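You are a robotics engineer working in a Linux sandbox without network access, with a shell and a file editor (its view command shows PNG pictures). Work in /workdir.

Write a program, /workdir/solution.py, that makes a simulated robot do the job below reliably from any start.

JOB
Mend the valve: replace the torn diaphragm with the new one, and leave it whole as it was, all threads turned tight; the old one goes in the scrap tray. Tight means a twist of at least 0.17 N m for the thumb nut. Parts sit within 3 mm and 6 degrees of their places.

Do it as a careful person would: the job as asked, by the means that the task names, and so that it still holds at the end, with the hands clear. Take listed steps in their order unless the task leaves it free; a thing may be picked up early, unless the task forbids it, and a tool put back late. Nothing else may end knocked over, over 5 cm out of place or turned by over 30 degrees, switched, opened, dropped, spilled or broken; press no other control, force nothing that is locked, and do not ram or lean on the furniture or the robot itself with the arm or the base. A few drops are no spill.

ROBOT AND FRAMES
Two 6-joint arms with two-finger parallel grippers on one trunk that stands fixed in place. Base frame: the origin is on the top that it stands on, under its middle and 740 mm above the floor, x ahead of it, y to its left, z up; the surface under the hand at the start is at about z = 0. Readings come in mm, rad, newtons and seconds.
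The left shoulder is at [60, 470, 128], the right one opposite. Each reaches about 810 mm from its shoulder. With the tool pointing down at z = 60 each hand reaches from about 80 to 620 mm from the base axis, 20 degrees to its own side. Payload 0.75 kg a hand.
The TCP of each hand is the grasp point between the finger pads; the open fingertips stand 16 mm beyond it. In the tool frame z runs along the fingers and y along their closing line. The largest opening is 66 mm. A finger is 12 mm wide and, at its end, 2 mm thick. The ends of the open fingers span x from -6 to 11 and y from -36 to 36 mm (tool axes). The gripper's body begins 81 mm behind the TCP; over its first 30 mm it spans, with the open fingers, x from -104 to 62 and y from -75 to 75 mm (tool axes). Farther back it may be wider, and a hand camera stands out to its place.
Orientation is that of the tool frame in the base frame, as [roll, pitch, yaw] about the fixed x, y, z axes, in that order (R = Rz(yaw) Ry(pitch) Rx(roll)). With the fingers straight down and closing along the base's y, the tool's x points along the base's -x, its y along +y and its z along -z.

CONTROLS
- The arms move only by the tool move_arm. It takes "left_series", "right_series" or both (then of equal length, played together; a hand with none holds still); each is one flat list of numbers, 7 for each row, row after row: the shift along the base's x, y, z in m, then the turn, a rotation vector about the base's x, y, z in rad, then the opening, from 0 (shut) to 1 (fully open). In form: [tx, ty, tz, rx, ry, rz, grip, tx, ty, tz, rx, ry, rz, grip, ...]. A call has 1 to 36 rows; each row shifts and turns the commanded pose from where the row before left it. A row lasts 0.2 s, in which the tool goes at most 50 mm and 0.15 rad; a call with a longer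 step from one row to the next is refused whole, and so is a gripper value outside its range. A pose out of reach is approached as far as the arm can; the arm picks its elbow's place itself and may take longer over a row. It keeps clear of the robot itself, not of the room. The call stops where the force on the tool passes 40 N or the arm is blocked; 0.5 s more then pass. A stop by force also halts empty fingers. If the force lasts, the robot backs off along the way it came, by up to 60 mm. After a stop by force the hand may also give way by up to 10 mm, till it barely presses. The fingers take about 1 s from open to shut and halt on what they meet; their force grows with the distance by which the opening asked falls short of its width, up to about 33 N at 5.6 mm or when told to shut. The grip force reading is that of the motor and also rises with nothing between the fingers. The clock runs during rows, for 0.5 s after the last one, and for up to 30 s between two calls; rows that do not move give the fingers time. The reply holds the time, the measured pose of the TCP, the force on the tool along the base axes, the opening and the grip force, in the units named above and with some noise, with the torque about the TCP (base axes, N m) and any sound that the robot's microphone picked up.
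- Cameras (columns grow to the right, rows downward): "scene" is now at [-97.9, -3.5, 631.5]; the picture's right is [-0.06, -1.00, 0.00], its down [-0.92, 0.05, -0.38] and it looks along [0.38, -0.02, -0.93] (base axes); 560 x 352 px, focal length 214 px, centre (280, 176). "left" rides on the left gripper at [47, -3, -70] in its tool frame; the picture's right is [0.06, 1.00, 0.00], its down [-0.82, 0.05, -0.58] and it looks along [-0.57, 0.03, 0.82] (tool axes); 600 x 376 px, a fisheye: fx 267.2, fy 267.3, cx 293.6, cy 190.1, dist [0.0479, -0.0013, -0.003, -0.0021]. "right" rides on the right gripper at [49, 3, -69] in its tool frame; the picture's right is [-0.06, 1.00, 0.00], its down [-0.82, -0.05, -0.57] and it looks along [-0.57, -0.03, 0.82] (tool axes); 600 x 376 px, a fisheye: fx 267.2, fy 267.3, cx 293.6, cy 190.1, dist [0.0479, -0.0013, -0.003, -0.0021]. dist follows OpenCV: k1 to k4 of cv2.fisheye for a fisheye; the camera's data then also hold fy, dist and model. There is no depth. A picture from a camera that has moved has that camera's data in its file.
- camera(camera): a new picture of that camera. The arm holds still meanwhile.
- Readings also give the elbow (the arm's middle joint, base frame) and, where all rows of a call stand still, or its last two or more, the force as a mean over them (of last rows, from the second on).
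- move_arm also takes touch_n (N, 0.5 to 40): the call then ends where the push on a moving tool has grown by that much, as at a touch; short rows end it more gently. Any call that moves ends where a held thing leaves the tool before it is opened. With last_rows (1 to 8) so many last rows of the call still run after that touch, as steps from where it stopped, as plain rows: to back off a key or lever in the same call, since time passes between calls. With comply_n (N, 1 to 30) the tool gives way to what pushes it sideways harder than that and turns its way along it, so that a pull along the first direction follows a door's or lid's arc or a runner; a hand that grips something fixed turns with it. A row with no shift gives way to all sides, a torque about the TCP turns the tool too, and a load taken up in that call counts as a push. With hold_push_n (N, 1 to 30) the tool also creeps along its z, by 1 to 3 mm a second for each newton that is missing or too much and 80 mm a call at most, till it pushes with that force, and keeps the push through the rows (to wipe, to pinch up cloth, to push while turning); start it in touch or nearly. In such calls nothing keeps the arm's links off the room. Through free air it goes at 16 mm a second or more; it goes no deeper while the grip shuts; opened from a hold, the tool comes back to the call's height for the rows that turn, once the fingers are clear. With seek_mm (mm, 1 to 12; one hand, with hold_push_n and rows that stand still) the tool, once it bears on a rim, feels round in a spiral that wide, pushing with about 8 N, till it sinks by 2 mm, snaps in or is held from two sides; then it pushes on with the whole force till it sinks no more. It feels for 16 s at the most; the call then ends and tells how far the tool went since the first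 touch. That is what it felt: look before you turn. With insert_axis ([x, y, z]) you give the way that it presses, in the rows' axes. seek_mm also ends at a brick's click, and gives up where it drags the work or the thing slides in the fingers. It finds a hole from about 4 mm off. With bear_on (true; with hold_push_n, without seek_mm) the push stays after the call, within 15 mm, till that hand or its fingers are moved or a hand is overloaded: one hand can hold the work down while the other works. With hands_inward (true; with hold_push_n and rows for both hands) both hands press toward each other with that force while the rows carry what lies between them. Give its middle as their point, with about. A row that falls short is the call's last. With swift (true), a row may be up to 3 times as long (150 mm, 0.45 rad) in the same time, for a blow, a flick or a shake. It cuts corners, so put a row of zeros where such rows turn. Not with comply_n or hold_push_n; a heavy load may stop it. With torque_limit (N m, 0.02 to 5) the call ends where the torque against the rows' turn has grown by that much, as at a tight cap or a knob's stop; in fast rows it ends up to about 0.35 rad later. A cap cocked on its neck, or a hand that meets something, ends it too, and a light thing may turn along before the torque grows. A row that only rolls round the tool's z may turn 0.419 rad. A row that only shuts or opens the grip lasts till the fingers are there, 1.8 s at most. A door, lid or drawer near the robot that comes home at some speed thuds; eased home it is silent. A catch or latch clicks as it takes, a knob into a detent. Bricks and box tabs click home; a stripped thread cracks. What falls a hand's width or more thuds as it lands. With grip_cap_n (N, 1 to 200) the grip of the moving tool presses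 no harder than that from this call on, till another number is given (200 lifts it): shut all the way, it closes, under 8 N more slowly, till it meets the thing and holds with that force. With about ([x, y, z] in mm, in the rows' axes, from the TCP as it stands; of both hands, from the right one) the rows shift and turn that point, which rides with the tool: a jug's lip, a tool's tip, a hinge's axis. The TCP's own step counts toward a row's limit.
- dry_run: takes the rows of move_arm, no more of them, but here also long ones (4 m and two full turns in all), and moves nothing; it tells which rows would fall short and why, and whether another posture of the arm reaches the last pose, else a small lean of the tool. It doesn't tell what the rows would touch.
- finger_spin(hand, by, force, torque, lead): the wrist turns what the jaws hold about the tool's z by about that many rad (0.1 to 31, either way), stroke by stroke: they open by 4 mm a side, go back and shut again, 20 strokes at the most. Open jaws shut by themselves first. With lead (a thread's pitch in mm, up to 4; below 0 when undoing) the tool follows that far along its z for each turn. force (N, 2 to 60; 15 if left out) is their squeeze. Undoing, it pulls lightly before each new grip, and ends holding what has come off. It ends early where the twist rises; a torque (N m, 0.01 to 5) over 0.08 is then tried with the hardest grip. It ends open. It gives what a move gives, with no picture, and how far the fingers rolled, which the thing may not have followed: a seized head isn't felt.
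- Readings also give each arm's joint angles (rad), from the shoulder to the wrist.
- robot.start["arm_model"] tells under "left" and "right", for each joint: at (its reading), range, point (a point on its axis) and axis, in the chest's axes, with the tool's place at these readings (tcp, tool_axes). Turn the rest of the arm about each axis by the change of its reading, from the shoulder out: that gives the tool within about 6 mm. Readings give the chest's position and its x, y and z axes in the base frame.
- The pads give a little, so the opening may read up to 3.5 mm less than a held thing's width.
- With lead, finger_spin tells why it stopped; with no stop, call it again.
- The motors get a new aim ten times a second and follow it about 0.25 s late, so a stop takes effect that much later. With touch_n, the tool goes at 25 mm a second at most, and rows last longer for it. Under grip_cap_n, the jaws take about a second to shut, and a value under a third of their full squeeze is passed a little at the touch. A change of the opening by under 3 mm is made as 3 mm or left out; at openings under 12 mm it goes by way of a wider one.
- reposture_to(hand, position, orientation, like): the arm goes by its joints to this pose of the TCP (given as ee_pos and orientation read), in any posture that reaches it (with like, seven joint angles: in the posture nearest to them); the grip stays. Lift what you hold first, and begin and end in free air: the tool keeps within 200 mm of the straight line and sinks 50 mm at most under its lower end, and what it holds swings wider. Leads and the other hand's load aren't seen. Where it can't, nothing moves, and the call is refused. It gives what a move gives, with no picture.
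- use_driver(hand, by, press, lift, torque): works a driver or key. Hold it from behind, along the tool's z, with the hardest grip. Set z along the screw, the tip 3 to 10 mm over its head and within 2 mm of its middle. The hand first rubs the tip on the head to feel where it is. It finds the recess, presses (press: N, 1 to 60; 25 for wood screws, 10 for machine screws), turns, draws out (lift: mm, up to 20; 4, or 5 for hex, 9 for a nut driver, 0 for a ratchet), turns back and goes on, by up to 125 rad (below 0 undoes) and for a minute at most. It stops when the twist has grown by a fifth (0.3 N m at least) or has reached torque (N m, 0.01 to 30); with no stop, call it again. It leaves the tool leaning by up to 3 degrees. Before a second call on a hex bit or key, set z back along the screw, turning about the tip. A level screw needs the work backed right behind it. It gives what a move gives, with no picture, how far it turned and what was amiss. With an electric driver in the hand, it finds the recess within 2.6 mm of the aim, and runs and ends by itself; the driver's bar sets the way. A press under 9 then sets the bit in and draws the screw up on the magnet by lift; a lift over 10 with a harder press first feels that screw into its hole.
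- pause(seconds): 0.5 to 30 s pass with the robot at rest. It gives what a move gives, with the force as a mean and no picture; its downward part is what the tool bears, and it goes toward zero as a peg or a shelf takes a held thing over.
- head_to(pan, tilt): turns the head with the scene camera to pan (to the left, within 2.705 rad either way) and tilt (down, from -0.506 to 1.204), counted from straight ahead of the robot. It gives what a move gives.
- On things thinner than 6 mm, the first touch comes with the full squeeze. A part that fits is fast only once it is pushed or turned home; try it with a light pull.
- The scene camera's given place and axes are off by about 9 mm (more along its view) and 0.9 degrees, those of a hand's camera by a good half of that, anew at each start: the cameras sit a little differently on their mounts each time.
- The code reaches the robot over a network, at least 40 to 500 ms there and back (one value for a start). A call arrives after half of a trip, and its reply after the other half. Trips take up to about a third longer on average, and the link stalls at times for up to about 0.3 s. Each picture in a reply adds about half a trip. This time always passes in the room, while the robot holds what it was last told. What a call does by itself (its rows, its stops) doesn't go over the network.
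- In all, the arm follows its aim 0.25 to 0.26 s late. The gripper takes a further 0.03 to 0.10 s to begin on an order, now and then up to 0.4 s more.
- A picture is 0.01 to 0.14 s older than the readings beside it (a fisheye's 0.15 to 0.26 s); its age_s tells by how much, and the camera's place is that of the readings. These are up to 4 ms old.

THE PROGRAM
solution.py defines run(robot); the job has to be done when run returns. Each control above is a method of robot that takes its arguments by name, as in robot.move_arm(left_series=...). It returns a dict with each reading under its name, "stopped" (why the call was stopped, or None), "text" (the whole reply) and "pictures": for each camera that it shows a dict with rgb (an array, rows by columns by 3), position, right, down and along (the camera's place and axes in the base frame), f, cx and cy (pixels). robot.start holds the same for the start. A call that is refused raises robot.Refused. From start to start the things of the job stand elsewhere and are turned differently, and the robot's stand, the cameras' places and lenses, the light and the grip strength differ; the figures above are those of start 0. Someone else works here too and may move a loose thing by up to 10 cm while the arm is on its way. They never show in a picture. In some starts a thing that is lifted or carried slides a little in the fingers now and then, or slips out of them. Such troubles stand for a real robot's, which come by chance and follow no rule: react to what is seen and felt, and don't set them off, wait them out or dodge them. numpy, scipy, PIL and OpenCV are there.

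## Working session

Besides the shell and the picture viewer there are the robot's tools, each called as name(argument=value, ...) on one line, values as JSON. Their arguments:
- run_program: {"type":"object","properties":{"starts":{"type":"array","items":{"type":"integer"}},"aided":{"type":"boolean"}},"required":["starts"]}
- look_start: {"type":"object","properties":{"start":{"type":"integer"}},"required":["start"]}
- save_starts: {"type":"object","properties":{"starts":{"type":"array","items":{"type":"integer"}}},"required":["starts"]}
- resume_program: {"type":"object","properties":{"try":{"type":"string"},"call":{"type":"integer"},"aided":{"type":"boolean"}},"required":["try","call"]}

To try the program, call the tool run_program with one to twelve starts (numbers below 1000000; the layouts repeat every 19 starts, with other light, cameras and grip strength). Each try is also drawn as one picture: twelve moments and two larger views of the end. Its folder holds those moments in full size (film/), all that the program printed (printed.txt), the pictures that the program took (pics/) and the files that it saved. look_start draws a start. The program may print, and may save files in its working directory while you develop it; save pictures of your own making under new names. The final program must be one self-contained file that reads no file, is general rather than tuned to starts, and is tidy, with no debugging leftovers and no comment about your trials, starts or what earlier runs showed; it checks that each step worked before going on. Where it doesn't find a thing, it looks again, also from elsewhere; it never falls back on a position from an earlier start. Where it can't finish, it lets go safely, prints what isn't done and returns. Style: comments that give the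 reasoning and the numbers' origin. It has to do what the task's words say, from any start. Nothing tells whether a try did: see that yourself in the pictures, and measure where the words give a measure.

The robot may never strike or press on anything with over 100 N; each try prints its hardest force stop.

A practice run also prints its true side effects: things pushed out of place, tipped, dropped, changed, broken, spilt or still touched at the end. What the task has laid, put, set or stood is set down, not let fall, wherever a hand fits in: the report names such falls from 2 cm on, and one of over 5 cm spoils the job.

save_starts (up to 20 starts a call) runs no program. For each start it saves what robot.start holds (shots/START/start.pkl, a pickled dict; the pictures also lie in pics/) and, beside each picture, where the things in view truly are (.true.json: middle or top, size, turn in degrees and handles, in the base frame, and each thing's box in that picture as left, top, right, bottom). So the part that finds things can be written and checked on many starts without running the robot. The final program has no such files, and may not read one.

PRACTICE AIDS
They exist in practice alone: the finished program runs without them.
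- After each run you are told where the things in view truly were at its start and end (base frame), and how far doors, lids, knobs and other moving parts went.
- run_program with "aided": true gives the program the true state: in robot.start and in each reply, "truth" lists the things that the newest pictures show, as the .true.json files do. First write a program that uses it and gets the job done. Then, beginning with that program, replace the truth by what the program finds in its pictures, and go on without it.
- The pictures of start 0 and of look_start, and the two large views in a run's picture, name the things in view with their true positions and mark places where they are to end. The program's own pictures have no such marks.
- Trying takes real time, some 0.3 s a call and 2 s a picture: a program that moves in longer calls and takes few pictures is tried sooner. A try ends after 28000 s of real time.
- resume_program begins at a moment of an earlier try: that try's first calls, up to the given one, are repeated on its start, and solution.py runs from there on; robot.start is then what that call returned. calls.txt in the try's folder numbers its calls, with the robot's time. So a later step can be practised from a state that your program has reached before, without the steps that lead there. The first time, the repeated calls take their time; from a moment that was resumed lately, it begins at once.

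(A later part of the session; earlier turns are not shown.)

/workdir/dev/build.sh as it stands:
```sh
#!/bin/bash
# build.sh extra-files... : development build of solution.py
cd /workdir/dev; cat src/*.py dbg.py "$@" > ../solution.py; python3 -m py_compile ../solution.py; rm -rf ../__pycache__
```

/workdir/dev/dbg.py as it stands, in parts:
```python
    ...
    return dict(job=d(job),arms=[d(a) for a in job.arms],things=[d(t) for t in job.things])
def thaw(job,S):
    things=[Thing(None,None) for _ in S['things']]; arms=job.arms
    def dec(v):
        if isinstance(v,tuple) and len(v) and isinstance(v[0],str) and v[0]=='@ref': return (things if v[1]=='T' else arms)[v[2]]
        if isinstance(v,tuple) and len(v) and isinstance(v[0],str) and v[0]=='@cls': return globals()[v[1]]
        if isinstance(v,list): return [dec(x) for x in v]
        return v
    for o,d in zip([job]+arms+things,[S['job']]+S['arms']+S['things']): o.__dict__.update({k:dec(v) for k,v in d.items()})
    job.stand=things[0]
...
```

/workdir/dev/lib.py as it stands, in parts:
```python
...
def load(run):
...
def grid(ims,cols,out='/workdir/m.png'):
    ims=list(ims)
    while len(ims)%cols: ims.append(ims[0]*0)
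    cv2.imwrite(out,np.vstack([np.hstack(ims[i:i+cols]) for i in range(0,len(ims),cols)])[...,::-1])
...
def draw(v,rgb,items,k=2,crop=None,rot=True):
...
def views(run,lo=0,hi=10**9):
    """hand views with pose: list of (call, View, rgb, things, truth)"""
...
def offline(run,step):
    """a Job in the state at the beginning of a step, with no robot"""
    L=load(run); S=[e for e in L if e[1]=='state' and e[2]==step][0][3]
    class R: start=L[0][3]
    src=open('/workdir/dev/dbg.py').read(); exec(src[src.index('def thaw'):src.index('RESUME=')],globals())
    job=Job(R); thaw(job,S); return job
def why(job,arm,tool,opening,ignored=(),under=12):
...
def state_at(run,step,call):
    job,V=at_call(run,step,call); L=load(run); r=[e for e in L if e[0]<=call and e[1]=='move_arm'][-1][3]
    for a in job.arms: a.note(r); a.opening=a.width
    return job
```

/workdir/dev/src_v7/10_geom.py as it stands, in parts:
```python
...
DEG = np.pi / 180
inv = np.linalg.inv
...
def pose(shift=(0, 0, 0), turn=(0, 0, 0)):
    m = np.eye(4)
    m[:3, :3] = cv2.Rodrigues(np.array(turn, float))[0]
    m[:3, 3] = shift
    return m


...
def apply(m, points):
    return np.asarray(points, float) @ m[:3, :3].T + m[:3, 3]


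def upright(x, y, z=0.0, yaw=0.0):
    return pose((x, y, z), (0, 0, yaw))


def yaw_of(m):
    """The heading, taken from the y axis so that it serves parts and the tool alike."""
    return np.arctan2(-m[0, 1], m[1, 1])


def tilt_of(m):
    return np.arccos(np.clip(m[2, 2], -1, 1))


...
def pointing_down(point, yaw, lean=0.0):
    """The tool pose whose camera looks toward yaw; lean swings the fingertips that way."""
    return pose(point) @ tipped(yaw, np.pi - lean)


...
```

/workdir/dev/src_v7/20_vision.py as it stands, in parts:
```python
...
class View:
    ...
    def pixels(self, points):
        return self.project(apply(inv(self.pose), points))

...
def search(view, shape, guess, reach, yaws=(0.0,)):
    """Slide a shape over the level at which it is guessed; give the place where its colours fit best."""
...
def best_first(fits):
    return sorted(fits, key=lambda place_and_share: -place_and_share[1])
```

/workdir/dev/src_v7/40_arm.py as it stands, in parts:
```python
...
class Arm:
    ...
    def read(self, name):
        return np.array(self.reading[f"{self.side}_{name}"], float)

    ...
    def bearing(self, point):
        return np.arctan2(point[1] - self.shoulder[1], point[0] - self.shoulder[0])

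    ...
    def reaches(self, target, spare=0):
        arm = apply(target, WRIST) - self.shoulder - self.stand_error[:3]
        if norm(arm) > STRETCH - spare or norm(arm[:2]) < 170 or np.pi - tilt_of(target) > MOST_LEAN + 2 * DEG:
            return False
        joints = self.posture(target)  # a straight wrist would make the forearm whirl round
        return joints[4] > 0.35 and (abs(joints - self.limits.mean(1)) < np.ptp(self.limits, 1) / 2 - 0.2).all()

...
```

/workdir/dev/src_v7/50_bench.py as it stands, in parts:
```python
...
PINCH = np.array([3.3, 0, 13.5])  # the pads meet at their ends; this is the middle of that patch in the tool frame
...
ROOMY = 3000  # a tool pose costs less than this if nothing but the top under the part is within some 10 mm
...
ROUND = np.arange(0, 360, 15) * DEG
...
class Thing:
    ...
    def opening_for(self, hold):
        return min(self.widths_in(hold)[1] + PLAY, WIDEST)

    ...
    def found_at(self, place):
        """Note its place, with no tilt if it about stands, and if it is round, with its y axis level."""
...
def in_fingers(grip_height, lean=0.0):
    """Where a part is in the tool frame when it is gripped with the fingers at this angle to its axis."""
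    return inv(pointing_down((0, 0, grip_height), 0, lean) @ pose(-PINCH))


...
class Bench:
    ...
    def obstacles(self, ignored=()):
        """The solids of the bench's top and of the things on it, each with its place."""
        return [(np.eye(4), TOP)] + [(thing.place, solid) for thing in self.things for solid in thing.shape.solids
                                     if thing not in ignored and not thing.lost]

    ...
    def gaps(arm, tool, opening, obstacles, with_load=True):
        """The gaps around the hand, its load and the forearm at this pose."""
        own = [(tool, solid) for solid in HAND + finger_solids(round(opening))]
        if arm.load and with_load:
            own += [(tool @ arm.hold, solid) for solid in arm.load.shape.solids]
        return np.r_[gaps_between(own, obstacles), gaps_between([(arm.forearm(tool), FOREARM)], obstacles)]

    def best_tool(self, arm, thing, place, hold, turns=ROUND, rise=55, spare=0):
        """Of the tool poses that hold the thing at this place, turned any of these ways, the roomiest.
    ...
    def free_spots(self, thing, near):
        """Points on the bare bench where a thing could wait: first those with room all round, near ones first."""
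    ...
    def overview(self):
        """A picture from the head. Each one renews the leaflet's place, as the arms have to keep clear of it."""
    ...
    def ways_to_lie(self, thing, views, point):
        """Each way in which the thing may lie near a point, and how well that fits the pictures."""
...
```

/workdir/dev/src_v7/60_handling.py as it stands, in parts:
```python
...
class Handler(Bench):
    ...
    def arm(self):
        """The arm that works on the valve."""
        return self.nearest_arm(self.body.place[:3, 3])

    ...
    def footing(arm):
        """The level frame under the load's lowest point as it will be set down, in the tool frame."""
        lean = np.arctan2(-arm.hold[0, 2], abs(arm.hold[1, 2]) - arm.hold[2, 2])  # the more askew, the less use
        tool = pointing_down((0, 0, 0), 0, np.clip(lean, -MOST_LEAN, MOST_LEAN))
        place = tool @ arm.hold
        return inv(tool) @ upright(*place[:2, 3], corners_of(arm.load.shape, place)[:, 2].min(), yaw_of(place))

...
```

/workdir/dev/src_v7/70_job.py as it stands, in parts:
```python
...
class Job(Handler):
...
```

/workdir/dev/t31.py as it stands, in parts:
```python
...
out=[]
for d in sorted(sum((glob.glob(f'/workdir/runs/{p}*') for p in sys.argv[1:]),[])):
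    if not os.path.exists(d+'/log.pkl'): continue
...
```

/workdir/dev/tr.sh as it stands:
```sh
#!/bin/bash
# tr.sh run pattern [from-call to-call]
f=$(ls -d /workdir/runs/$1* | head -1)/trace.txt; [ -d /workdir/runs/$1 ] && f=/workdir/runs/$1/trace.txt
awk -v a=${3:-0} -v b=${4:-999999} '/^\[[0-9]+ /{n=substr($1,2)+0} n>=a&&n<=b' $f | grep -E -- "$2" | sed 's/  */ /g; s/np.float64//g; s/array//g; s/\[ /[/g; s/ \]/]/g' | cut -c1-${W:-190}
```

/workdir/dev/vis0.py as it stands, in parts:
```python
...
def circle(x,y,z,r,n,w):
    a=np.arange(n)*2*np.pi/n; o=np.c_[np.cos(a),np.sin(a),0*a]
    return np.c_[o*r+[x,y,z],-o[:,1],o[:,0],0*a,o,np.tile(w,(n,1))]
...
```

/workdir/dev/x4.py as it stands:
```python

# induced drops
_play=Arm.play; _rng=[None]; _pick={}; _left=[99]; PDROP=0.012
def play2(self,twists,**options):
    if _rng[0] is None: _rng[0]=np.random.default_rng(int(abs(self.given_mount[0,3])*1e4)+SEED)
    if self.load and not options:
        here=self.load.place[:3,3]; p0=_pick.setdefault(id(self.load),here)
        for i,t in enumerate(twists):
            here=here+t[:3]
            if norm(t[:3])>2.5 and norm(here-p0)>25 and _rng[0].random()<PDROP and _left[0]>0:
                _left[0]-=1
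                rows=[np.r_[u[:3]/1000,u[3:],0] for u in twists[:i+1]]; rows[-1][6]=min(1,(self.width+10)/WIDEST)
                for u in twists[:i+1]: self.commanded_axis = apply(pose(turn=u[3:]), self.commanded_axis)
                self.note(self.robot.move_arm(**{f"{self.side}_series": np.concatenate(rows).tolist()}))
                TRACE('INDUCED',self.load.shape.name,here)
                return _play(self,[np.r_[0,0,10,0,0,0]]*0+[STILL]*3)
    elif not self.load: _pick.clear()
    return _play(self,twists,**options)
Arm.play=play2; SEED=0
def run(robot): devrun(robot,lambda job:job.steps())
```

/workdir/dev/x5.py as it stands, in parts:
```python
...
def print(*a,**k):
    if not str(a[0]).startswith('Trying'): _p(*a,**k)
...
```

View /workdir/m.png

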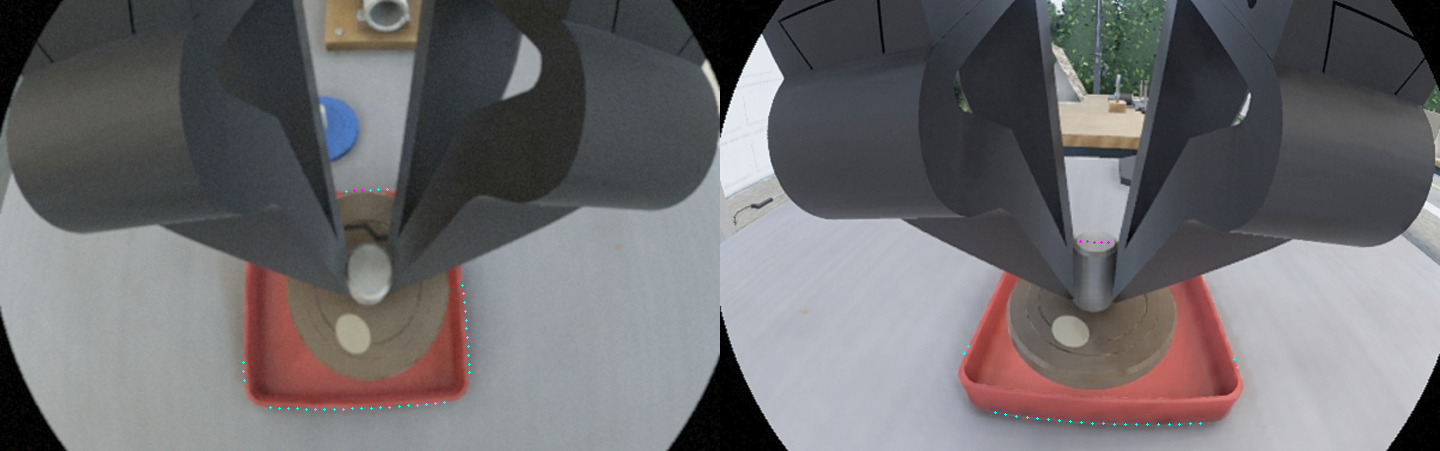

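```bash
cd /workdir/dev && W=150 ./tr.sh 043_start518 '.' 1452 1468; ./build.sh x4.py
```

```text
[1453 2194s] gauge [-0.6 -0.48 -0.14] [-0.53 -0.5 -0.15] 1.0 
[1455 2198s] settle 2 [-0.5 -0.18 -0.1 0.08 0.5 0.02]
[1456 2199s] nudge 0.146 2.28 22.2 [1.6 -2.9 3.5] 
[1457 2200s] nudge 0.188 2.21 22.2 [-0.1 0.8 2.3] 
[1458 2201s] nudge 0.201 2.145 22.2 [1.5 -0.8 1.2] 
[1459 2203s] nudge 0.317 2.17 22.2 [-0.3 1.3 4.] 
[1460 2204s] nudge 0.358 2.089 22.2 [-0.6 0.9 8.9] 
[1460 2204s] WRUNG [0.29 0.33] 4 0.03
[1461 2206s] reply move_arm {'left hand out of reach, approached as far as the arm can': "row 1 (row 1: the arm can't take that pose from this posture
[1463 2208s] aim left [0.02 -0.35 0.31 0.05 0.03 0.06] 0.78 150
[1463 2208s] gauge [-0.53 -0.5 -0.15] [-0.29 -0.55 0.27] 0.833 
[1463 2208s] === STEP 18 tighten nut 4 cpu 37.912
[1464 2208s] routes 1 0
[1464 2208s] travel left [127.44 127.06 126.5] -45.322 heights [171, 171, 126]
```

run_program(starts=[617,613,600,601,602,603])

```text
start 617: the program ran to its end; ended at 2592 s after 1714 calls; force stops 0; side effects: valve spring is still touched; picture: runs/044_start617/film.png
truly, at the start (base frame, mm): new diaphragm middle [107.0, -112.0, 12.0], turned -28.0 degrees; valve bonnet middle [160.0, 100.0, 106.0], turned -90.0 degrees; thumb nut middle [118.0, 142.0, 85.0], turned -90.0 degrees; thumb nut middle [202.0, 142.0, 85.0], turned -90.0 degrees; thumb nut middle [118.0, 58.0, 85.0], turned -90.0 degrees; thumb nut middle [202.0, 58.0, 85.0], turned -90.0 degrees; scrap tray top [130.0, -230.0, 4.0], turned -90.0 degrees; leaflet middle [384.0, 229.0, 133.0], turned -81.0 degrees; scrap tray middle [130.0, -230.0, 11.0], turned -90.0 degrees
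truly, at the end (base frame, mm): new diaphragm middle [107.0, -112.0, 12.0], turned -28.0 degrees; valve spring middle [132.0, 424.0, 94.0], turned 167.0 degrees; valve bonnet middle [-73.0, 157.0, 36.0], turned -89.0 degrees; thumb nut middle [-4.0, 290.0, 8.0], turned -110.0 degrees; thumb nut middle [161.0, 302.0, 8.0], turned -55.0 degrees; thumb nut middle [46.0, 138.0, 8.0], turned -83.0 degrees; thumb nut middle [86.0, 303.0, 8.0], turned 37.0 degrees; torn diaphragm middle [160.0, 101.0, 76.0], turned -90.0 degrees; scrap tray top [130.0, -230.0, 4.0], turned -90.0 degrees; leaflet middle [384.0, 229.0, 133.0], turned -81.0 degrees; scrap tray middle [130.0, -230.0, 11.0], turned -90.0 degrees
Trying again: the spring slipped out of the fingers.
Trying again: the spring slipped out of the fingers.
Trying again: the spring is nowhere to be seen.
Trying again: the spring is nowhere to be seen.
Trying again: the spring is nowhere to be seen.
Trying again: the spring is nowhere to be seen.
Trying again: the spring is nowhere to be seen.
Trying again: the spring is nowhere to be seen.
Trying again: the spring is nowhere to be seen.
FAILED in step 6 Trouble('the spring is nowhere to be seen')

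start 613: the program ran to its end; ended at 496 s after 334 calls; force stops 0; side effects: none; picture: runs/044_start613/film.png
truly, at the start (base frame, mm): new diaphragm middle [262.0, -8.0, 12.0], turned 106.0 degrees; valve bonnet middle [160.0, 100.0, 106.0], turned -90.0 degrees; thumb nut middle [118.0, 142.0, 85.0], turned -90.0 degrees; thumb nut middle [202.0, 142.0, 85.0], turned -90.0 degrees; thumb nut middle [118.0, 58.0, 85.0], turned -90.0 degrees; thumb nut middle [202.0, 58.0, 85.0], turned -90.0 degrees; scrap tray top [130.0, -230.0, 4.0], turned -90.0 degrees; leaflet middle [448.0, 100.0, 133.0], turned -88.0 degrees; scrap tray middle [130.0, -230.0, 11.0], turned -90.0 degrees
truly, at the end (base frame, mm): new diaphragm middle [262.0, -8.0, 12.0], turned 106.0 degrees; valve bonnet middle [160.0, 100.0, 106.0], turned -90.0 degrees; thumb nut middle [118.0, 142.0, 86.0], turned -90.0 degrees; thumb nut middle [62.0, 245.0, 8.0], turned 52.0 degrees; thumb nut middle [36.0, 39.0, 12.0], turned -45.0 degrees; thumb nut middle [202.0, 58.0, 86.0], turned -90.0 degrees; scrap tray top [130.0, -230.0, 4.0], turned -90.0 degrees; scrap tray middle [130.0, -230.0, 11.0], turned -90.0 degrees
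Trying again: the thumb nut slipped out of the fingers.
Trying again: neither hand can get at the thumb nut.
Trying again: neither hand can get at the thumb nut.
Trying again: neither hand can get at the thumb nut.
Trying again: neither hand can get at the thumb nut.
Trying again: neither hand can get at the thumb nut.
Trying again: neither hand can get at the thumb nut.
Trying again: neither hand can get at the thumb nut.
Trying again: neither hand can get at the thumb nut.
FAILED in step 2 Trouble('neither hand can get at the thumb nut')

start 600: the program ran to its end; ended at 3481 s after 2369 calls; force stops 0; side effects: none; picture: runs/044_start600/film.png
truly, at the start (base frame, mm): new diaphragm middle [384.0, 24.0, 12.0], turned 97.0 degrees; valve bonnet middle [260.0, 100.0, 106.0], turned -90.0 degrees; thumb nut middle [218.0, 142.0, 85.0], turned -90.0 degrees; thumb nut middle [302.0, 142.0, 85.0], turned -90.0 degrees; thumb nut middle [218.0, 58.0, 85.0], turned -90.0 degrees; thumb nut middle [302.0, 58.0, 85.0], turned -90.0 degrees; scrap tray top [197.0, -118.0, 4.0], turned 83.0 degrees; leaflet middle [556.0, 108.0, 133.0], turned -90.0 degrees; scrap tray middle [197.0, -118.0, 11.0], turned 83.0 degrees
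truly, at the end (base frame, mm): valve bonnet middle [260.0, 99.0, 106.0], turned -90.0 degrees; thumb nut middle [218.0, 142.0, 86.0], turned -83.0 degrees; thumb nut middle [302.0, 142.0, 86.0], turned 58.0 degrees; thumb nut middle [218.0, 58.0, 86.0], turned 114.0 degrees; thumb nut middle [302.0, 58.0, 86.0], turned 138.0 degrees; torn diaphragm middle [198.0, -117.0, 16.0], turned 54.0 degrees; scrap tray top [197.0, -118.0, 4.0], turned 83.0 degrees
Trying again: the thumb nut slipped out of the fingers.
Trying again: the thumb nut slipped out of the fingers.
Trying again: the torn diaphragm slipped out of the fingers.
Trying again: the thumb nut slipped out of the fingers.
Trying again: the thumb nut slipped out of the fingers.
Trying again: the thumb nut slipped out of the fingers.
Trying again: the thumb nut slipped out of the fingers.
Trying again: the thumb nut slipped out of the fingers.
Trying again: the thumb nut slipped out of the fingers.
Trying again: the thumb nut slipped out of the fingers.
ALL DONE

start 601: the program ran to its end; ended at 2292 s after 1711 calls; force stops 0; side effects: none; picture: runs/044_start601/film.png
truly, at the start (base frame, mm): new diaphragm middle [169.0, -35.0, 12.0], turned -150.0 degrees; valve bonnet middle [210.0, 150.0, 106.0], turned -90.0 degrees; thumb nut middle [168.0, 192.0, 85.0], turned -90.0 degrees; thumb nut middle [252.0, 192.0, 85.0], turned -90.0 degrees; thumb nut middle [168.0, 108.0, 85.0], turned -90.0 degrees; thumb nut middle [252.0, 108.0, 85.0], turned -90.0 degrees; scrap tray top [180.0, -180.0, 4.0], turned -90.0 degrees; leaflet middle [465.0, 149.0, 133.0], turned -89.0 degrees; scrap tray middle [180.0, -180.0, 11.0], turned -90.0 degrees
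truly, at the end (base frame, mm): valve bonnet middle [211.0, 149.0, 106.0], turned -90.0 degrees; thumb nut middle [168.0, 192.0, 86.0], turned -114.0 degrees; thumb nut middle [252.0, 192.0, 86.0], turned -78.0 degrees; thumb nut middle [168.0, 108.0, 86.0], turned -76.0 degrees; thumb nut middle [252.0, 108.0, 86.0], turned -103.0 degrees; torn diaphragm middle [180.0, -176.0, 16.0], turned 61.0 degrees; scrap tray top [179.0, -179.0, 4.0], turned -90.0 degrees; scrap tray middle [179.0, -179.0, 11.0], turned -90.0 degrees
Trying again: the thumb nut slipped out of the fingers.
Trying again: the bonnet slipped out of the fingers.
Trying again: the bonnet slipped out of the fingers.
Trying again: the bonnet slipped out of the fingers.
ALL DONE

start 602: the program ran to its end; ended at 2619 s after 1492 calls; force stops 0; side effects: none; picture: runs/044_start602/film.png
truly, at the start (base frame, mm): new diaphragm middle [271.0, -163.0, 12.0], turned 29.0 degrees; valve bonnet middle [160.0, 100.0, 106.0], turned -90.0 degrees; thumb nut middle [118.0, 142.0, 85.0], turned -90.0 degrees; thumb nut middle [202.0, 142.0, 85.0], turned -90.0 degrees; thumb nut middle [118.0, 58.0, 85.0], turned -90.0 degrees; thumb nut middle [202.0, 58.0, 85.0], turned -90.0 degrees; scrap tray top [108.0, -133.0, 4.0], turned 15.0 degrees; leaflet middle [383.0, 248.0, 133.0], turned -96.0 degrees; scrap tray middle [108.0, -133.0, 11.0], turned 15.0 degrees
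truly, at the end (base frame, mm): valve bonnet middle [161.0, 99.0, 106.0], turned -90.0 degrees; thumb nut middle [118.0, 142.0, 86.0], turned -89.0 degrees; thumb nut middle [202.0, 142.0, 86.0], turned -61.0 degrees; thumb nut middle [118.0, 58.0, 86.0], turned -114.0 degrees; thumb nut middle [202.0, 58.0, 86.0], turned -98.0 degrees; torn diaphragm middle [108.0, -136.0, 16.0], turned -105.0 degrees; scrap tray top [108.0, -134.0, 4.0], turned 15.0 degrees; leaflet middle [383.0, 248.0, 133.0], turned -96.0 degrees
Trying again: the thumb nut slipped out of the fingers.
Trying again: the new diaphragm is not where it was.
Trying again: the thumb nut is beside its place.
ALL DONE

start 603: the program ran to its end; ended at 993 s after 733 calls; force stops 0; side effects: none; picture: runs/044_start603/film.png
truly, at the start (base frame, mm): new diaphragm middle [243.0, -24.0, 12.0], turned -25.0 degrees; valve bonnet middle [160.0, 150.0, 106.0], turned -90.0 degrees; thumb nut middle [118.0, 192.0, 85.0], turned -90.0 degrees; thumb nut middle [202.0, 192.0, 85.0], turned -90.0 degrees; thumb nut middle [118.0, 108.0, 85.0], turned -90.0 degrees; thumb nut middle [202.0, 108.0, 85.0], turned -90.0 degrees; scrap tray top [130.0, -180.0, 4.0], turned -90.0 degrees; leaflet middle [363.0, 319.0, 133.0], turned -100.0 degrees
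truly, at the end (base frame, mm): new diaphragm middle [243.0, -24.0, 12.0], turned -25.0 degrees; valve bonnet middle [174.0, 137.0, 130.0], turned -77.0 degrees; thumb nut middle [46.0, 270.0, 8.0], turned -114.0 degrees; thumb nut middle [179.0, 347.0, 8.0], turned -70.0 degrees; thumb nut middle [44.0, 187.0, 8.0], turned -84.0 degrees; thumb nut middle [41.0, 125.0, 8.0], turned 84.0 degrees; scrap tray top [130.0, -180.0, 4.0], turned -90.0 degrees; leaflet middle [363.0, 319.0, 133.0], turned -100.0 degrees
Trying again: there is no room for the bonnet on the bench.
Trying again: there is no room for the bonnet on the bench.
Trying again: there is no room for the bonnet on the bench.
Trying again: there is no room for the bonnet on the bench.
Trying again: there is no room for the bonnet on the bench.
Trying again: there is no room for the bonnet on the bench.
Trying again: there is no room for the bonnet on the bench.
Trying again: there is no room for the bonnet on the bench.
Trying again: there is no room for the bonnet on the bench.
FAILED in step 5 Trouble('there is no room for the bonnet on the bench')
```

```bash
cd /workdir/dev && W=170 ./tr.sh 044_start603 'valve \[|calibrated|leaflet' | tail -4; W=170 ./tr.sh 044_start603 '.' | awk '/STEP 5 /,/XXX/' | grep -v aim | head -14; cat > t34.py <<'E'
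from lib import *
run=sys.argv[1]; L=load(run); step=5
n0=[e for e in L if e[1]=='state' and e[2]==step][0][0]
e=[e for e in L if e[0]>n0 and e[1]=='camera' and e[2]['camera']=='scene'][0]; call=e[0]
job=state_at(run,step,call); d=e[3]['pictures']['scene']
class R:
    def camera(s,camera): return e[3]
job.robot=R(); arm=job.arm; thing=job.bonnet; arm.load=thing; arm.hold=inv(arm.tool)@thing.place; job.misses=[]
print(call,job.stand.place[:3,3],np.pi-tilt_of(arm.hold),yaw_of(arm.tool)/DEG,[(t.shape.__name__,t.place[:2,3].round()) for t in job.things])
near=0.5*thing.place[:3,3]+.35*job.body.place[:3,3]+.15*arm.shoulder
view=job.overview(); im=cv2.resize(np.where(view.bare[...,None],d['rgb'],d['rgb']//3).astype(np.uint8),None,fx=2,fy=2)
for spot in job.free_spots(thing,near):
    tool,cost=job.best_tool(arm,thing,upright(*spot,yaw_of(thing.place)),job.footing(arm),(0.,),80)
    t2,c2=job.best_tool(arm,thing,upright(*spot,yaw_of(thing.place)),job.footing(arm),ROUND,80)
    ok=arm.reaches(pointing_down(spot+(0,0,100),arm.bearing(spot)))
    if c2<np.inf: print(spot,round(cost) if cost<1e9 else cost,round(c2),ok)
    cv2.circle(im,tuple(int(x) for x in view.pixels(spot)*2),3,(0,255,0) if cost<ROOMY and ok else (255,0,0),-1)
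grid([im],1)
E
python3 t34.py 044_start603 | head -40
```

```text
[663 920s] leaflet [416.63 483.06 -3.09] 0.204
[665 922s] leaflet [378.55 309.64 12.61] 0.183
[667 925s] leaflet [379.08 310.12 11.28] 0.207
[668 925s] leaflet [386.34 322.55 -0.84] 0.254
[607 849s] === STEP 5 lift off the bonnet cpu 12.225
[607 849s] carrier left 180.0 19.532
[608 849s] routes 1 0
[608 849s] travel left [177.48 148.28 173.5] -74.338 heights [173, 173, 173]
[614 858s] settle 2 [0.39 -0.59 0.31 -0.23 -0.06 0.15]
[616 860s] settle 1 [-0.19 0.66 1.3 -0.07 0. 0.19]
[617 862s] closed bonnet 29.0 [0.4 0. 0.3] [-0.39 0.66 1.3 -0.07 0. 0.19]
[619 864s] hold bonnet [-1.25 0.29 0.2 -0.12 -1.26 -0.16] 1.0 [2.67 0.27 62.41] 
[620 864s] leaflet [631.06 592.47 -0.32] 0.085
[620 864s] TROUBLE there is no room for the bonnet on the bench
[622 866s] leaflet [374.95 303.68 19.27] 0.16
[622 866s] TROUBLE there is no room for the bonnet on the bench
[624 868s] leaflet [414.17 479.85 -0.05] 0.186
[624 868s] TROUBLE there is no room for the bonnet on the bench
620 [16.81  1.39  0.  ] 0.019958656642379946 -74.65058886534051 [('Stand', array([17.,  1.])), ('Leaflet', array([292., 339.])), ('Body', array([177., 151.])), ('Bonnet', array([177., 154.])), ('Nut', array([ 60., 187.])), ('Nut', array([193., 348.])), ('Nut', array([ 61., 270.])), ('Nut', array([ 59., 124.])), ('Spring', array([177., 151.])), ('TornDiaphragm', array([177., 151.])), ('NewDiaphragm', array([264., -22.])), ('Tray', array([ 153., -180.]))]
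```

View /workdir/m.png

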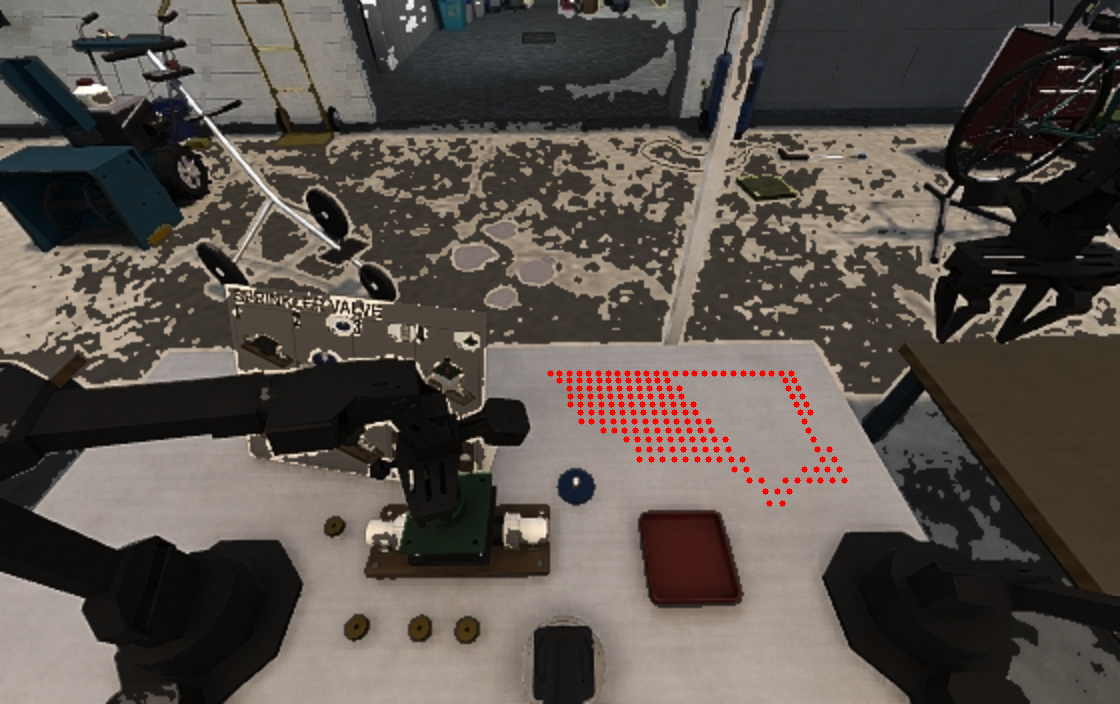

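```bash
cd /workdir/dev && W=170 ./tr.sh 044_start617 '.' | awk '/STEP 6 /,/nowhere/' | grep -E 'INDUCED|TROUBLE|hold|closed|carrier|examine|reply|travel' | head -42; cat > t35.py <<'E'
from lib import *
import os
for d in sorted(sum((glob.glob(f'/workdir/runs/{p}*') for p in sys.argv[1:]),[])):
    run=d[14:]; L=load(run); S=[e for e in L if e[1]=='state' and e[2]==5]
    if not S: continue
    e=[e for e in L if e[0]>S[0][0] and e[1]=='camera' and e[2]['camera']=='scene'][0]; call=e[0]
    class R:
        start=L[0][3]
        def camera(s,camera): return e[3]
        def head_to(s,**k): pass
    src=open('/workdir/dev/dbg.py').read(); exec(src[src.index('def thaw'):src.index('RESUME=')],globals())
    job=Job(R()); thaw(job,S[0][3]); arm=job.arm; thing=job.bonnet; arm.load=thing; job.misses=[]
    tool,_=job.best_tool(arm,thing,thing.place,in_fingers(50)); arm.hold=inv(tool)@thing.place
    near=0.5*thing.place[:3,3]+.35*job.body.place[:3,3]+.15*arm.shoulder; good=[]
    for spot in job.free_spots(thing,near):
        tool,cost=job.best_tool(arm,thing,upright(*spot,yaw_of(thing.place)),job.footing(arm),(0.,),80)
        if cost<ROOMY and arm.reaches(pointing_down(spot+(0,0,100),arm.bearing(spot))): good.append(spot[:2])
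    print(run,job.body.place[:2,3].round(),len(good),good[:1],flush=True)
E
python3 t35.py 040 041 043
```

```text
[605 853s] carrier left 180.0 1315.294
[617 853s] travel left [156.56 103.71 127.] -75.137 heights [127, 127, 127, 127, 127]
[624 868s] closed spring 19.6 [-0.7 0.8 3.6] [0.06 -0.38 -0.46 0.05 0.05 0.05]
[626 870s] hold spring [0.47 0.2 -1.82 -0.61 0.83 0.01] 0.839 [4.47 0.2 27.26] 
[628 870s] travel left [-2.13 276.76 46.97] -120.284 heights [140, 140, 47]
[631 876s] reply move_arm {'heard': 'thud'}
[631 876s] INDUCED spring [-0.34 277.51 106.68]
[632 878s] TROUBLE the spring slipped out of the fingers
[635 881s] travel left [52.17 295.79 200.] -162.845 heights [200, 200, 200]
[639 884s] travel left [-35.16 323.91 200.] -52.845 heights [200, 200, 200]
[642 889s] travel left [57.5 198.35 69.83] -90.999 heights [199, 199, 70]
[647 895s] travel left [27.92 184.51 69.83] -30.999 heights [70, 70, 70]
[650 898s] travel left [25.11 151.97 69.83] 29.001 heights [70, 70, 70]
[652 902s] examine spring [55. 166. 0.] [(90, (0.66)), (0, (0.41))]
[652 902s] carrier left 180.0 inf
[652 902s] carrier left 110.992 2129.818
[653 902s] travel left [42.44 165.82 54.08] 27.756 heights [70, 70, 54]
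[659 916s] closed spring 19.0 [0. 1. 2.4] [0.47 -0.44 -1.09 -0.13 -0.09 0.44]
[661 918s] hold spring [-0.79 0.66 0.85 0.02 -0.02 0.05] 0.667 [-10.52 0.26 21.02] 
[663 918s] travel left [-86.22 280.63 47.16] 176.606 heights [88, 88, 47]
[668 930s] hold spring [-1.45 -0.63 3.82 0.06 1.06 0.19] 0.778 [-11.97 -0.37 24.84] 
[680 942s] travel left [-17.42 283.98 200.] 179.208 heights [200, 200, 200]
[684 947s] travel left [-40.67 330.18 200.] -125.792 heights [203, 203, 200]
[687 950s] travel left [-91.84 337.64 200.] -70.792 heights [204, 204, 200]
[690 953s] travel left [-78.6 310.31 69.83] -97.098 heights [201, 201, 70]
[695 959s] travel left [-109.49 299.69 69.83] -37.098 heights [70, 70, 70]
[698 962s] travel left [-115.74 267.64 69.83] 22.902 heights [70, 70, 70]
[700 965s] examine spring [-85. 278. 0.] [(0, (0.81)), (178, (0.72))]
[700 965s] carrier left 180.0 274.73
[701 965s] travel left [-83.35 282.29 58.91] -109.741 heights [69, 69, 59]
[708 986s] closed spring 19.9 [1.3 -0.2 3.9] [0.83 0.39 0.6 0.42 0.18 -0.42]
[710 988s] hold spring [-0.91 -0.12 3.06 -0.9 -1.04 -0.] 0.765 [3.2 -0.14 29.78] 
[712 988s] travel left [243.52 500.8 49.39] 10.579 heights [206, 206, 49]
[714 996s] INDUCED spring [153.97 421.83 173.44]
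[715 998s] TROUBLE the spring slipped out of the fingers
[718 1000s] travel left [279.99 469.79 330.] -0.0 heights [251, 330, 330]
[730 1012s] travel left [190.65 533.57 131.96] -117.878 heights [329, 220, 132]
[735 1020s] travel left [158.29 358.13 187.11] 92.122 heights [197, 197, 187]
[740 1030s] travel left [184.01 456.14 87.83] 152.122 heights [189, 189, 88]
[744 1037s] examine spring [156. 473. 18.] []
[745 1037s] travel left [197.41 190.86 139.83] -64.186 heights [170, 170, 140]
[750 1050s] travel left [177.25 165.17 139.83] -4.186 heights [141, 141, 140]
040_start500 [330. 147.] 150 [array([300, 400])]
040_start501 [140.  93.] 10 [array([-80, 280])]
040_start502 [231. 147.] 41 [array([300, 420])]
040_start503 [156.  83.] 8 [array([-60, 280])]
040_start504 [208. 143.] 83 [array([-40, 200])]
040_start505 [257. 100.] 125 [array([260, 360])]
040_start506 [206. 155.] 59 [array([-40, 240])]
040_start507 [163.  89.] 6 [array([-40, 180])]
040_start508 [151. 139.] 3 [array([-80, 140])]
040_start509 [267.  92.] 128 [array([ 40, 240])]
040_start510 [213. 157.] 67 [array([-40, 200])]
040_start511 [221. 140.] 54 [array([-60, 180])]
041_start512 [218. 158.] 71 [array([-40, 200])]
041_start513 [267. 102.] 124 [array([  0, 180])]
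041_start514 [229.  52.] 68 [array([-20, 180])]
041_start515 [209. 156.] 18 [array([-80, 220])]
041_start516 [ 101. -144.] 71 [array([ 440, -140])]
041_start517 [220. 164.] 42 [array([-40, 200])]
041_start518 [167.  87.] 40 [array([-60, 200])]
041_start519 [317. 159.] 118 [array([380, 420])]
041_start520 [168. 116.] 17 [array([-40, 200])]
041_start522 [154. 108.] 6 [array([-80, 160])]
041_start523 [212. 148.] 70 [array([-40, 200])]
043_start503 [156.  83.] 6 [array([-60, 280])]
043_start511 [220. 140.] 56 [array([-40, 180])]
043_start518 [167.  87.] 45 [array([-60, 160])]
043_start522 [154. 108.] 19 [array([-80, 160])]
```

```bash
cd /workdir/dev && W=170 ./tr.sh 044_start613 'INDUCED|examine|valve \[|carrier' | head -6; cat > t36.py <<'E'
from lib import *
import re
run='044_start613'; T=open(f'/workdir/runs/{run}/trace.txt').read(); m=re.search(r'\[(\d+) \d+s\] examine thumb nut \[(.*?)\]',T); call=int(m[1]); pt=np.array(m[2].split(),float)
job=state_at(run,2,call); job.misses=[]; nut=job.nuts[1]; nut.lost=True; V=views(run,0,call)[-3:]
fits=best_first(job.ways_to_lie(nut,[v[1] for v in V],pt)); nut.found_at(fits[0][0]); print(nut.place,job.stand.place[:3,3])
grid([draw(v[1],v[2],[(Nut,nut.place)],1) for v in V],3)
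mid=apply(nut.place,(0,0,7.5)); print(mid-job.stand.place[:3,3])
out=[]
for arm in job.arms:
  for lean in (0,10,20,30,40,-10,-20,-30,-40):
    for yaw in ROUND:
      for dx,dz in ((0,0),(7,0),(-7,0),(0,6),(7,4),(-7,4)):
        tool=pointing_down(mid,yaw,lean*DEG)@pose(-PINCH-(dx,0,dz)); hold=inv(tool)@nut.place
        if arm.reaches(tool):
            g=job.gaps(arm,tool,nut.opening_for(hold),job.obstacles([nut]),False); out.append((g.min().round(1),arm.side,lean,round(yaw/DEG),dx,dz,round(nut.opening_for(hold)),tool))
out.sort(key=lambda o:-o[0])
for o in out[:8]+[o for o in out if o[4:6]==(0,0)][:4]: print(o[:-1],why(job,None,o[-1],o[-2],[nut],3))
E
python3 t36.py
```

```text
[9 11s] valve [178.53 103.48 0.] -0.212 -0.39
[290 389s] INDUCED thumb nut [60.25 139.95 122.75]
[316 424s] examine thumb nut [52. 40. 1.] [(90, (0.76)), (47, (0.75))]
[316 424s] carrier left 180.0 inf
[316 424s] carrier left 132.003 inf
[318 441s] carrier left 180.0 inf
[[ 0.    0.75 -0.66 58.39]
 [ 0.   -0.66 -0.75 48.14]
 [-1.    0.   -0.   11.14]
 [ 0.    0.    0.    1.  ]] [18.88  3.88  0.  ]
[34.53 38.65 11.14]
(np.float64(-13.4), 'left', -20, 105, 7, 4, 39) [('Stand', 0, 'fing0', -13), ('Stand', 0, 'fing1', -4), ('Stand', 1, 'hand1', 0), ('Stand', 1, 'hand2', -13), ('Stand', 1, 'fing0', 1), ('Stand', 1, 'fing1', -7), ('Stand', 2, 'hand1', 0), ('Stand', 2, 'hand2', -3)]
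(np.float64(-13.4), 'left', -30, 105, 0, 6, 39) [('Stand', 0, 'fing0', -13), ('Stand', 0, 'fing1', -2), ('Stand', 1, 'hand2', -13), ('Stand', 1, 'fing1', -2), ('Stand', 2, 'hand2', -3)]
(np.float64(-13.8), 'left', -40, 120, 7, 4, 39) [('Stand', 0, 'fing0', -13), ('Stand', 0, 'fing1', -9), ('Stand', 1, 'hand2', -4), ('Stand', 1, 'fing1', 0)]
(np.float64(-14.2), 'left', 40, 300, -7, 4, 39) [('Stand', 0, 'fing2', -14), ('Stand', 2, 'hand1', -4)]
(np.float64(-14.6), 'left', -20, 105, 7, 0, 39) [('Stand', 0, 'fing0', -14), ('Stand', 0, 'fing1', -8), ('Stand', 1, 'hand1', -3), ('Stand', 1, 'hand2', -13), ('Stand', 1, 'fing0', 0), ('Stand', 1, 'fing1', -7), ('Stand', 2, 'hand1', 0), ('Stand', 2, 'hand2', -3)]
(np.float64(-14.9), 'left', -30, 345, 7, 4, 39) [('Stand', 0, 'fing2', -12), ('Stand', 0, 'fing3', -7), ('Stand', 1, 'hand2', -10), ('Stand', 1, 'fing3', -2), ('Stand', 2, 'hand2', 1), ('Body', 0, 'hand1', -14), ('Body', 0, 'fing0', -11), ('Body', 1, 'hand1', -14), ('Body', 4, 'hand0', -9), ('Body', 4, 'hand1', 0), ('Bonnet', 0, 'hand0', -1), ('Bonnet', 0, 'hand1', -14), ('Bonnet', 0, 'fing0', -4), ('Bonnet', 1, 'hand0', -6), ('Bonnet', 2, 'hand0', 2)]
(np.float64(-14.9), 'right', -30, 345, 7, 4, 39) [('Stand', 0, 'fing2', -12), ('Stand', 0, 'fing3', -7), ('Stand', 1, 'hand2', -10), ('Stand', 1, 'fing3', -2), ('Stand', 2, 'hand2', 1), ('Body', 0, 'hand1', -14), ('Body', 0, 'fing0', -11), ('Body', 1, 'hand1', -14), ('Body', 4, 'hand0', -9), ('Body', 4, 'hand1', 0), ('Bonnet', 0, 'hand0', -1), ('Bonnet', 0, 'hand1', -14), ('Bonnet', 0, 'fing0', -4), ('Bonnet', 1, 'hand0', -6), ('Bonnet', 2, 'hand0', 2)]
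(np.float64(-15.7), 'left', -40, 120, 7, 0, 39) [('Stand', 0, 'fing0', -15), ('Stand', 0, 'fing1', -13), ('Stand', 1, 'hand2', -5), ('Stand', 1, 'fing1', 0), ('top', 0, 'fing0', 1), ('top', 0, 'fing2', 1)]
(np.float64(-18.0), 'left', 20, 180, 0, 0, 39) [('Stand', 0, 'fing0', -17), ('Stand', 1, 'hand0', -3), ('Stand', 1, 'hand1', -1), ('Stand', 1, 'fing0', -2), ('Stand', 2, 'hand1', -17), ('Body', 0, 'hand2', -18), ('Body', 1, 'hand2', 0), ('Body', 4, 'hand1', 0), ('Body', 4, 'hand2', -8), ('Bonnet', 0, 'hand2', -18)]
(np.float64(-18.0), 'right', 20, 180, 0, 0, 39) [('Stand', 0, 'fing0', -17), ('Stand', 1, 'hand0', -3), ('Stand', 1, 'hand1', -1), ('Stand', 1, 'fing0', -2), ('Stand', 2, 'hand1', -17), ('Body', 0, 'hand2', -18), ('Body', 1, 'hand2', 0), ('Body', 4, 'hand1', 0), ('Body', 4, 'hand2', -8), ('Bonnet', 0, 'hand2', -18)]
(np.float64(-18.1), 'left', 30, 180, 0, 0, 39) [('Stand', 0, 'fing0', -14), ('Stand', 2, 'hand1', -11), ('Body', 0, 'hand1', 1), ('Body', 0, 'hand2', -18), ('Body', 1, 'hand2', -14), ('Body', 4, 'hand0', 2), ('Body', 4, 'hand1', -8), ('Body', 4, 'hand2', -8), ('Bonnet', 0, 'hand0', 1), ('Bonnet', 0, 'hand1', -6), ('Bonnet', 0, 'hand2', -18), ('Bonnet', 1, 'hand1', -3), ('TornDiaphragm', 0, 'hand1', 1)]
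(np.float64(-18.1), 'right', 30, 180, 0, 0, 39) [('Stand', 0, 'fing0', -14), ('Stand', 2, 'hand1', -11), ('Body', 0, 'hand1', 1), ('Body', 0, 'hand2', -18), ('Body', 1, 'hand2', -14), ('Body', 4, 'hand0', 2), ('Body', 4, 'hand1', -8), ('Body', 4, 'hand2', -8), ('Bonnet', 0, 'hand0', 1), ('Bonnet', 0, 'hand1', -6), ('Bonnet', 0, 'hand2', -18), ('Bonnet', 1, 'hand1', -3), ('TornDiaphragm', 0, 'hand1', 1)]
```

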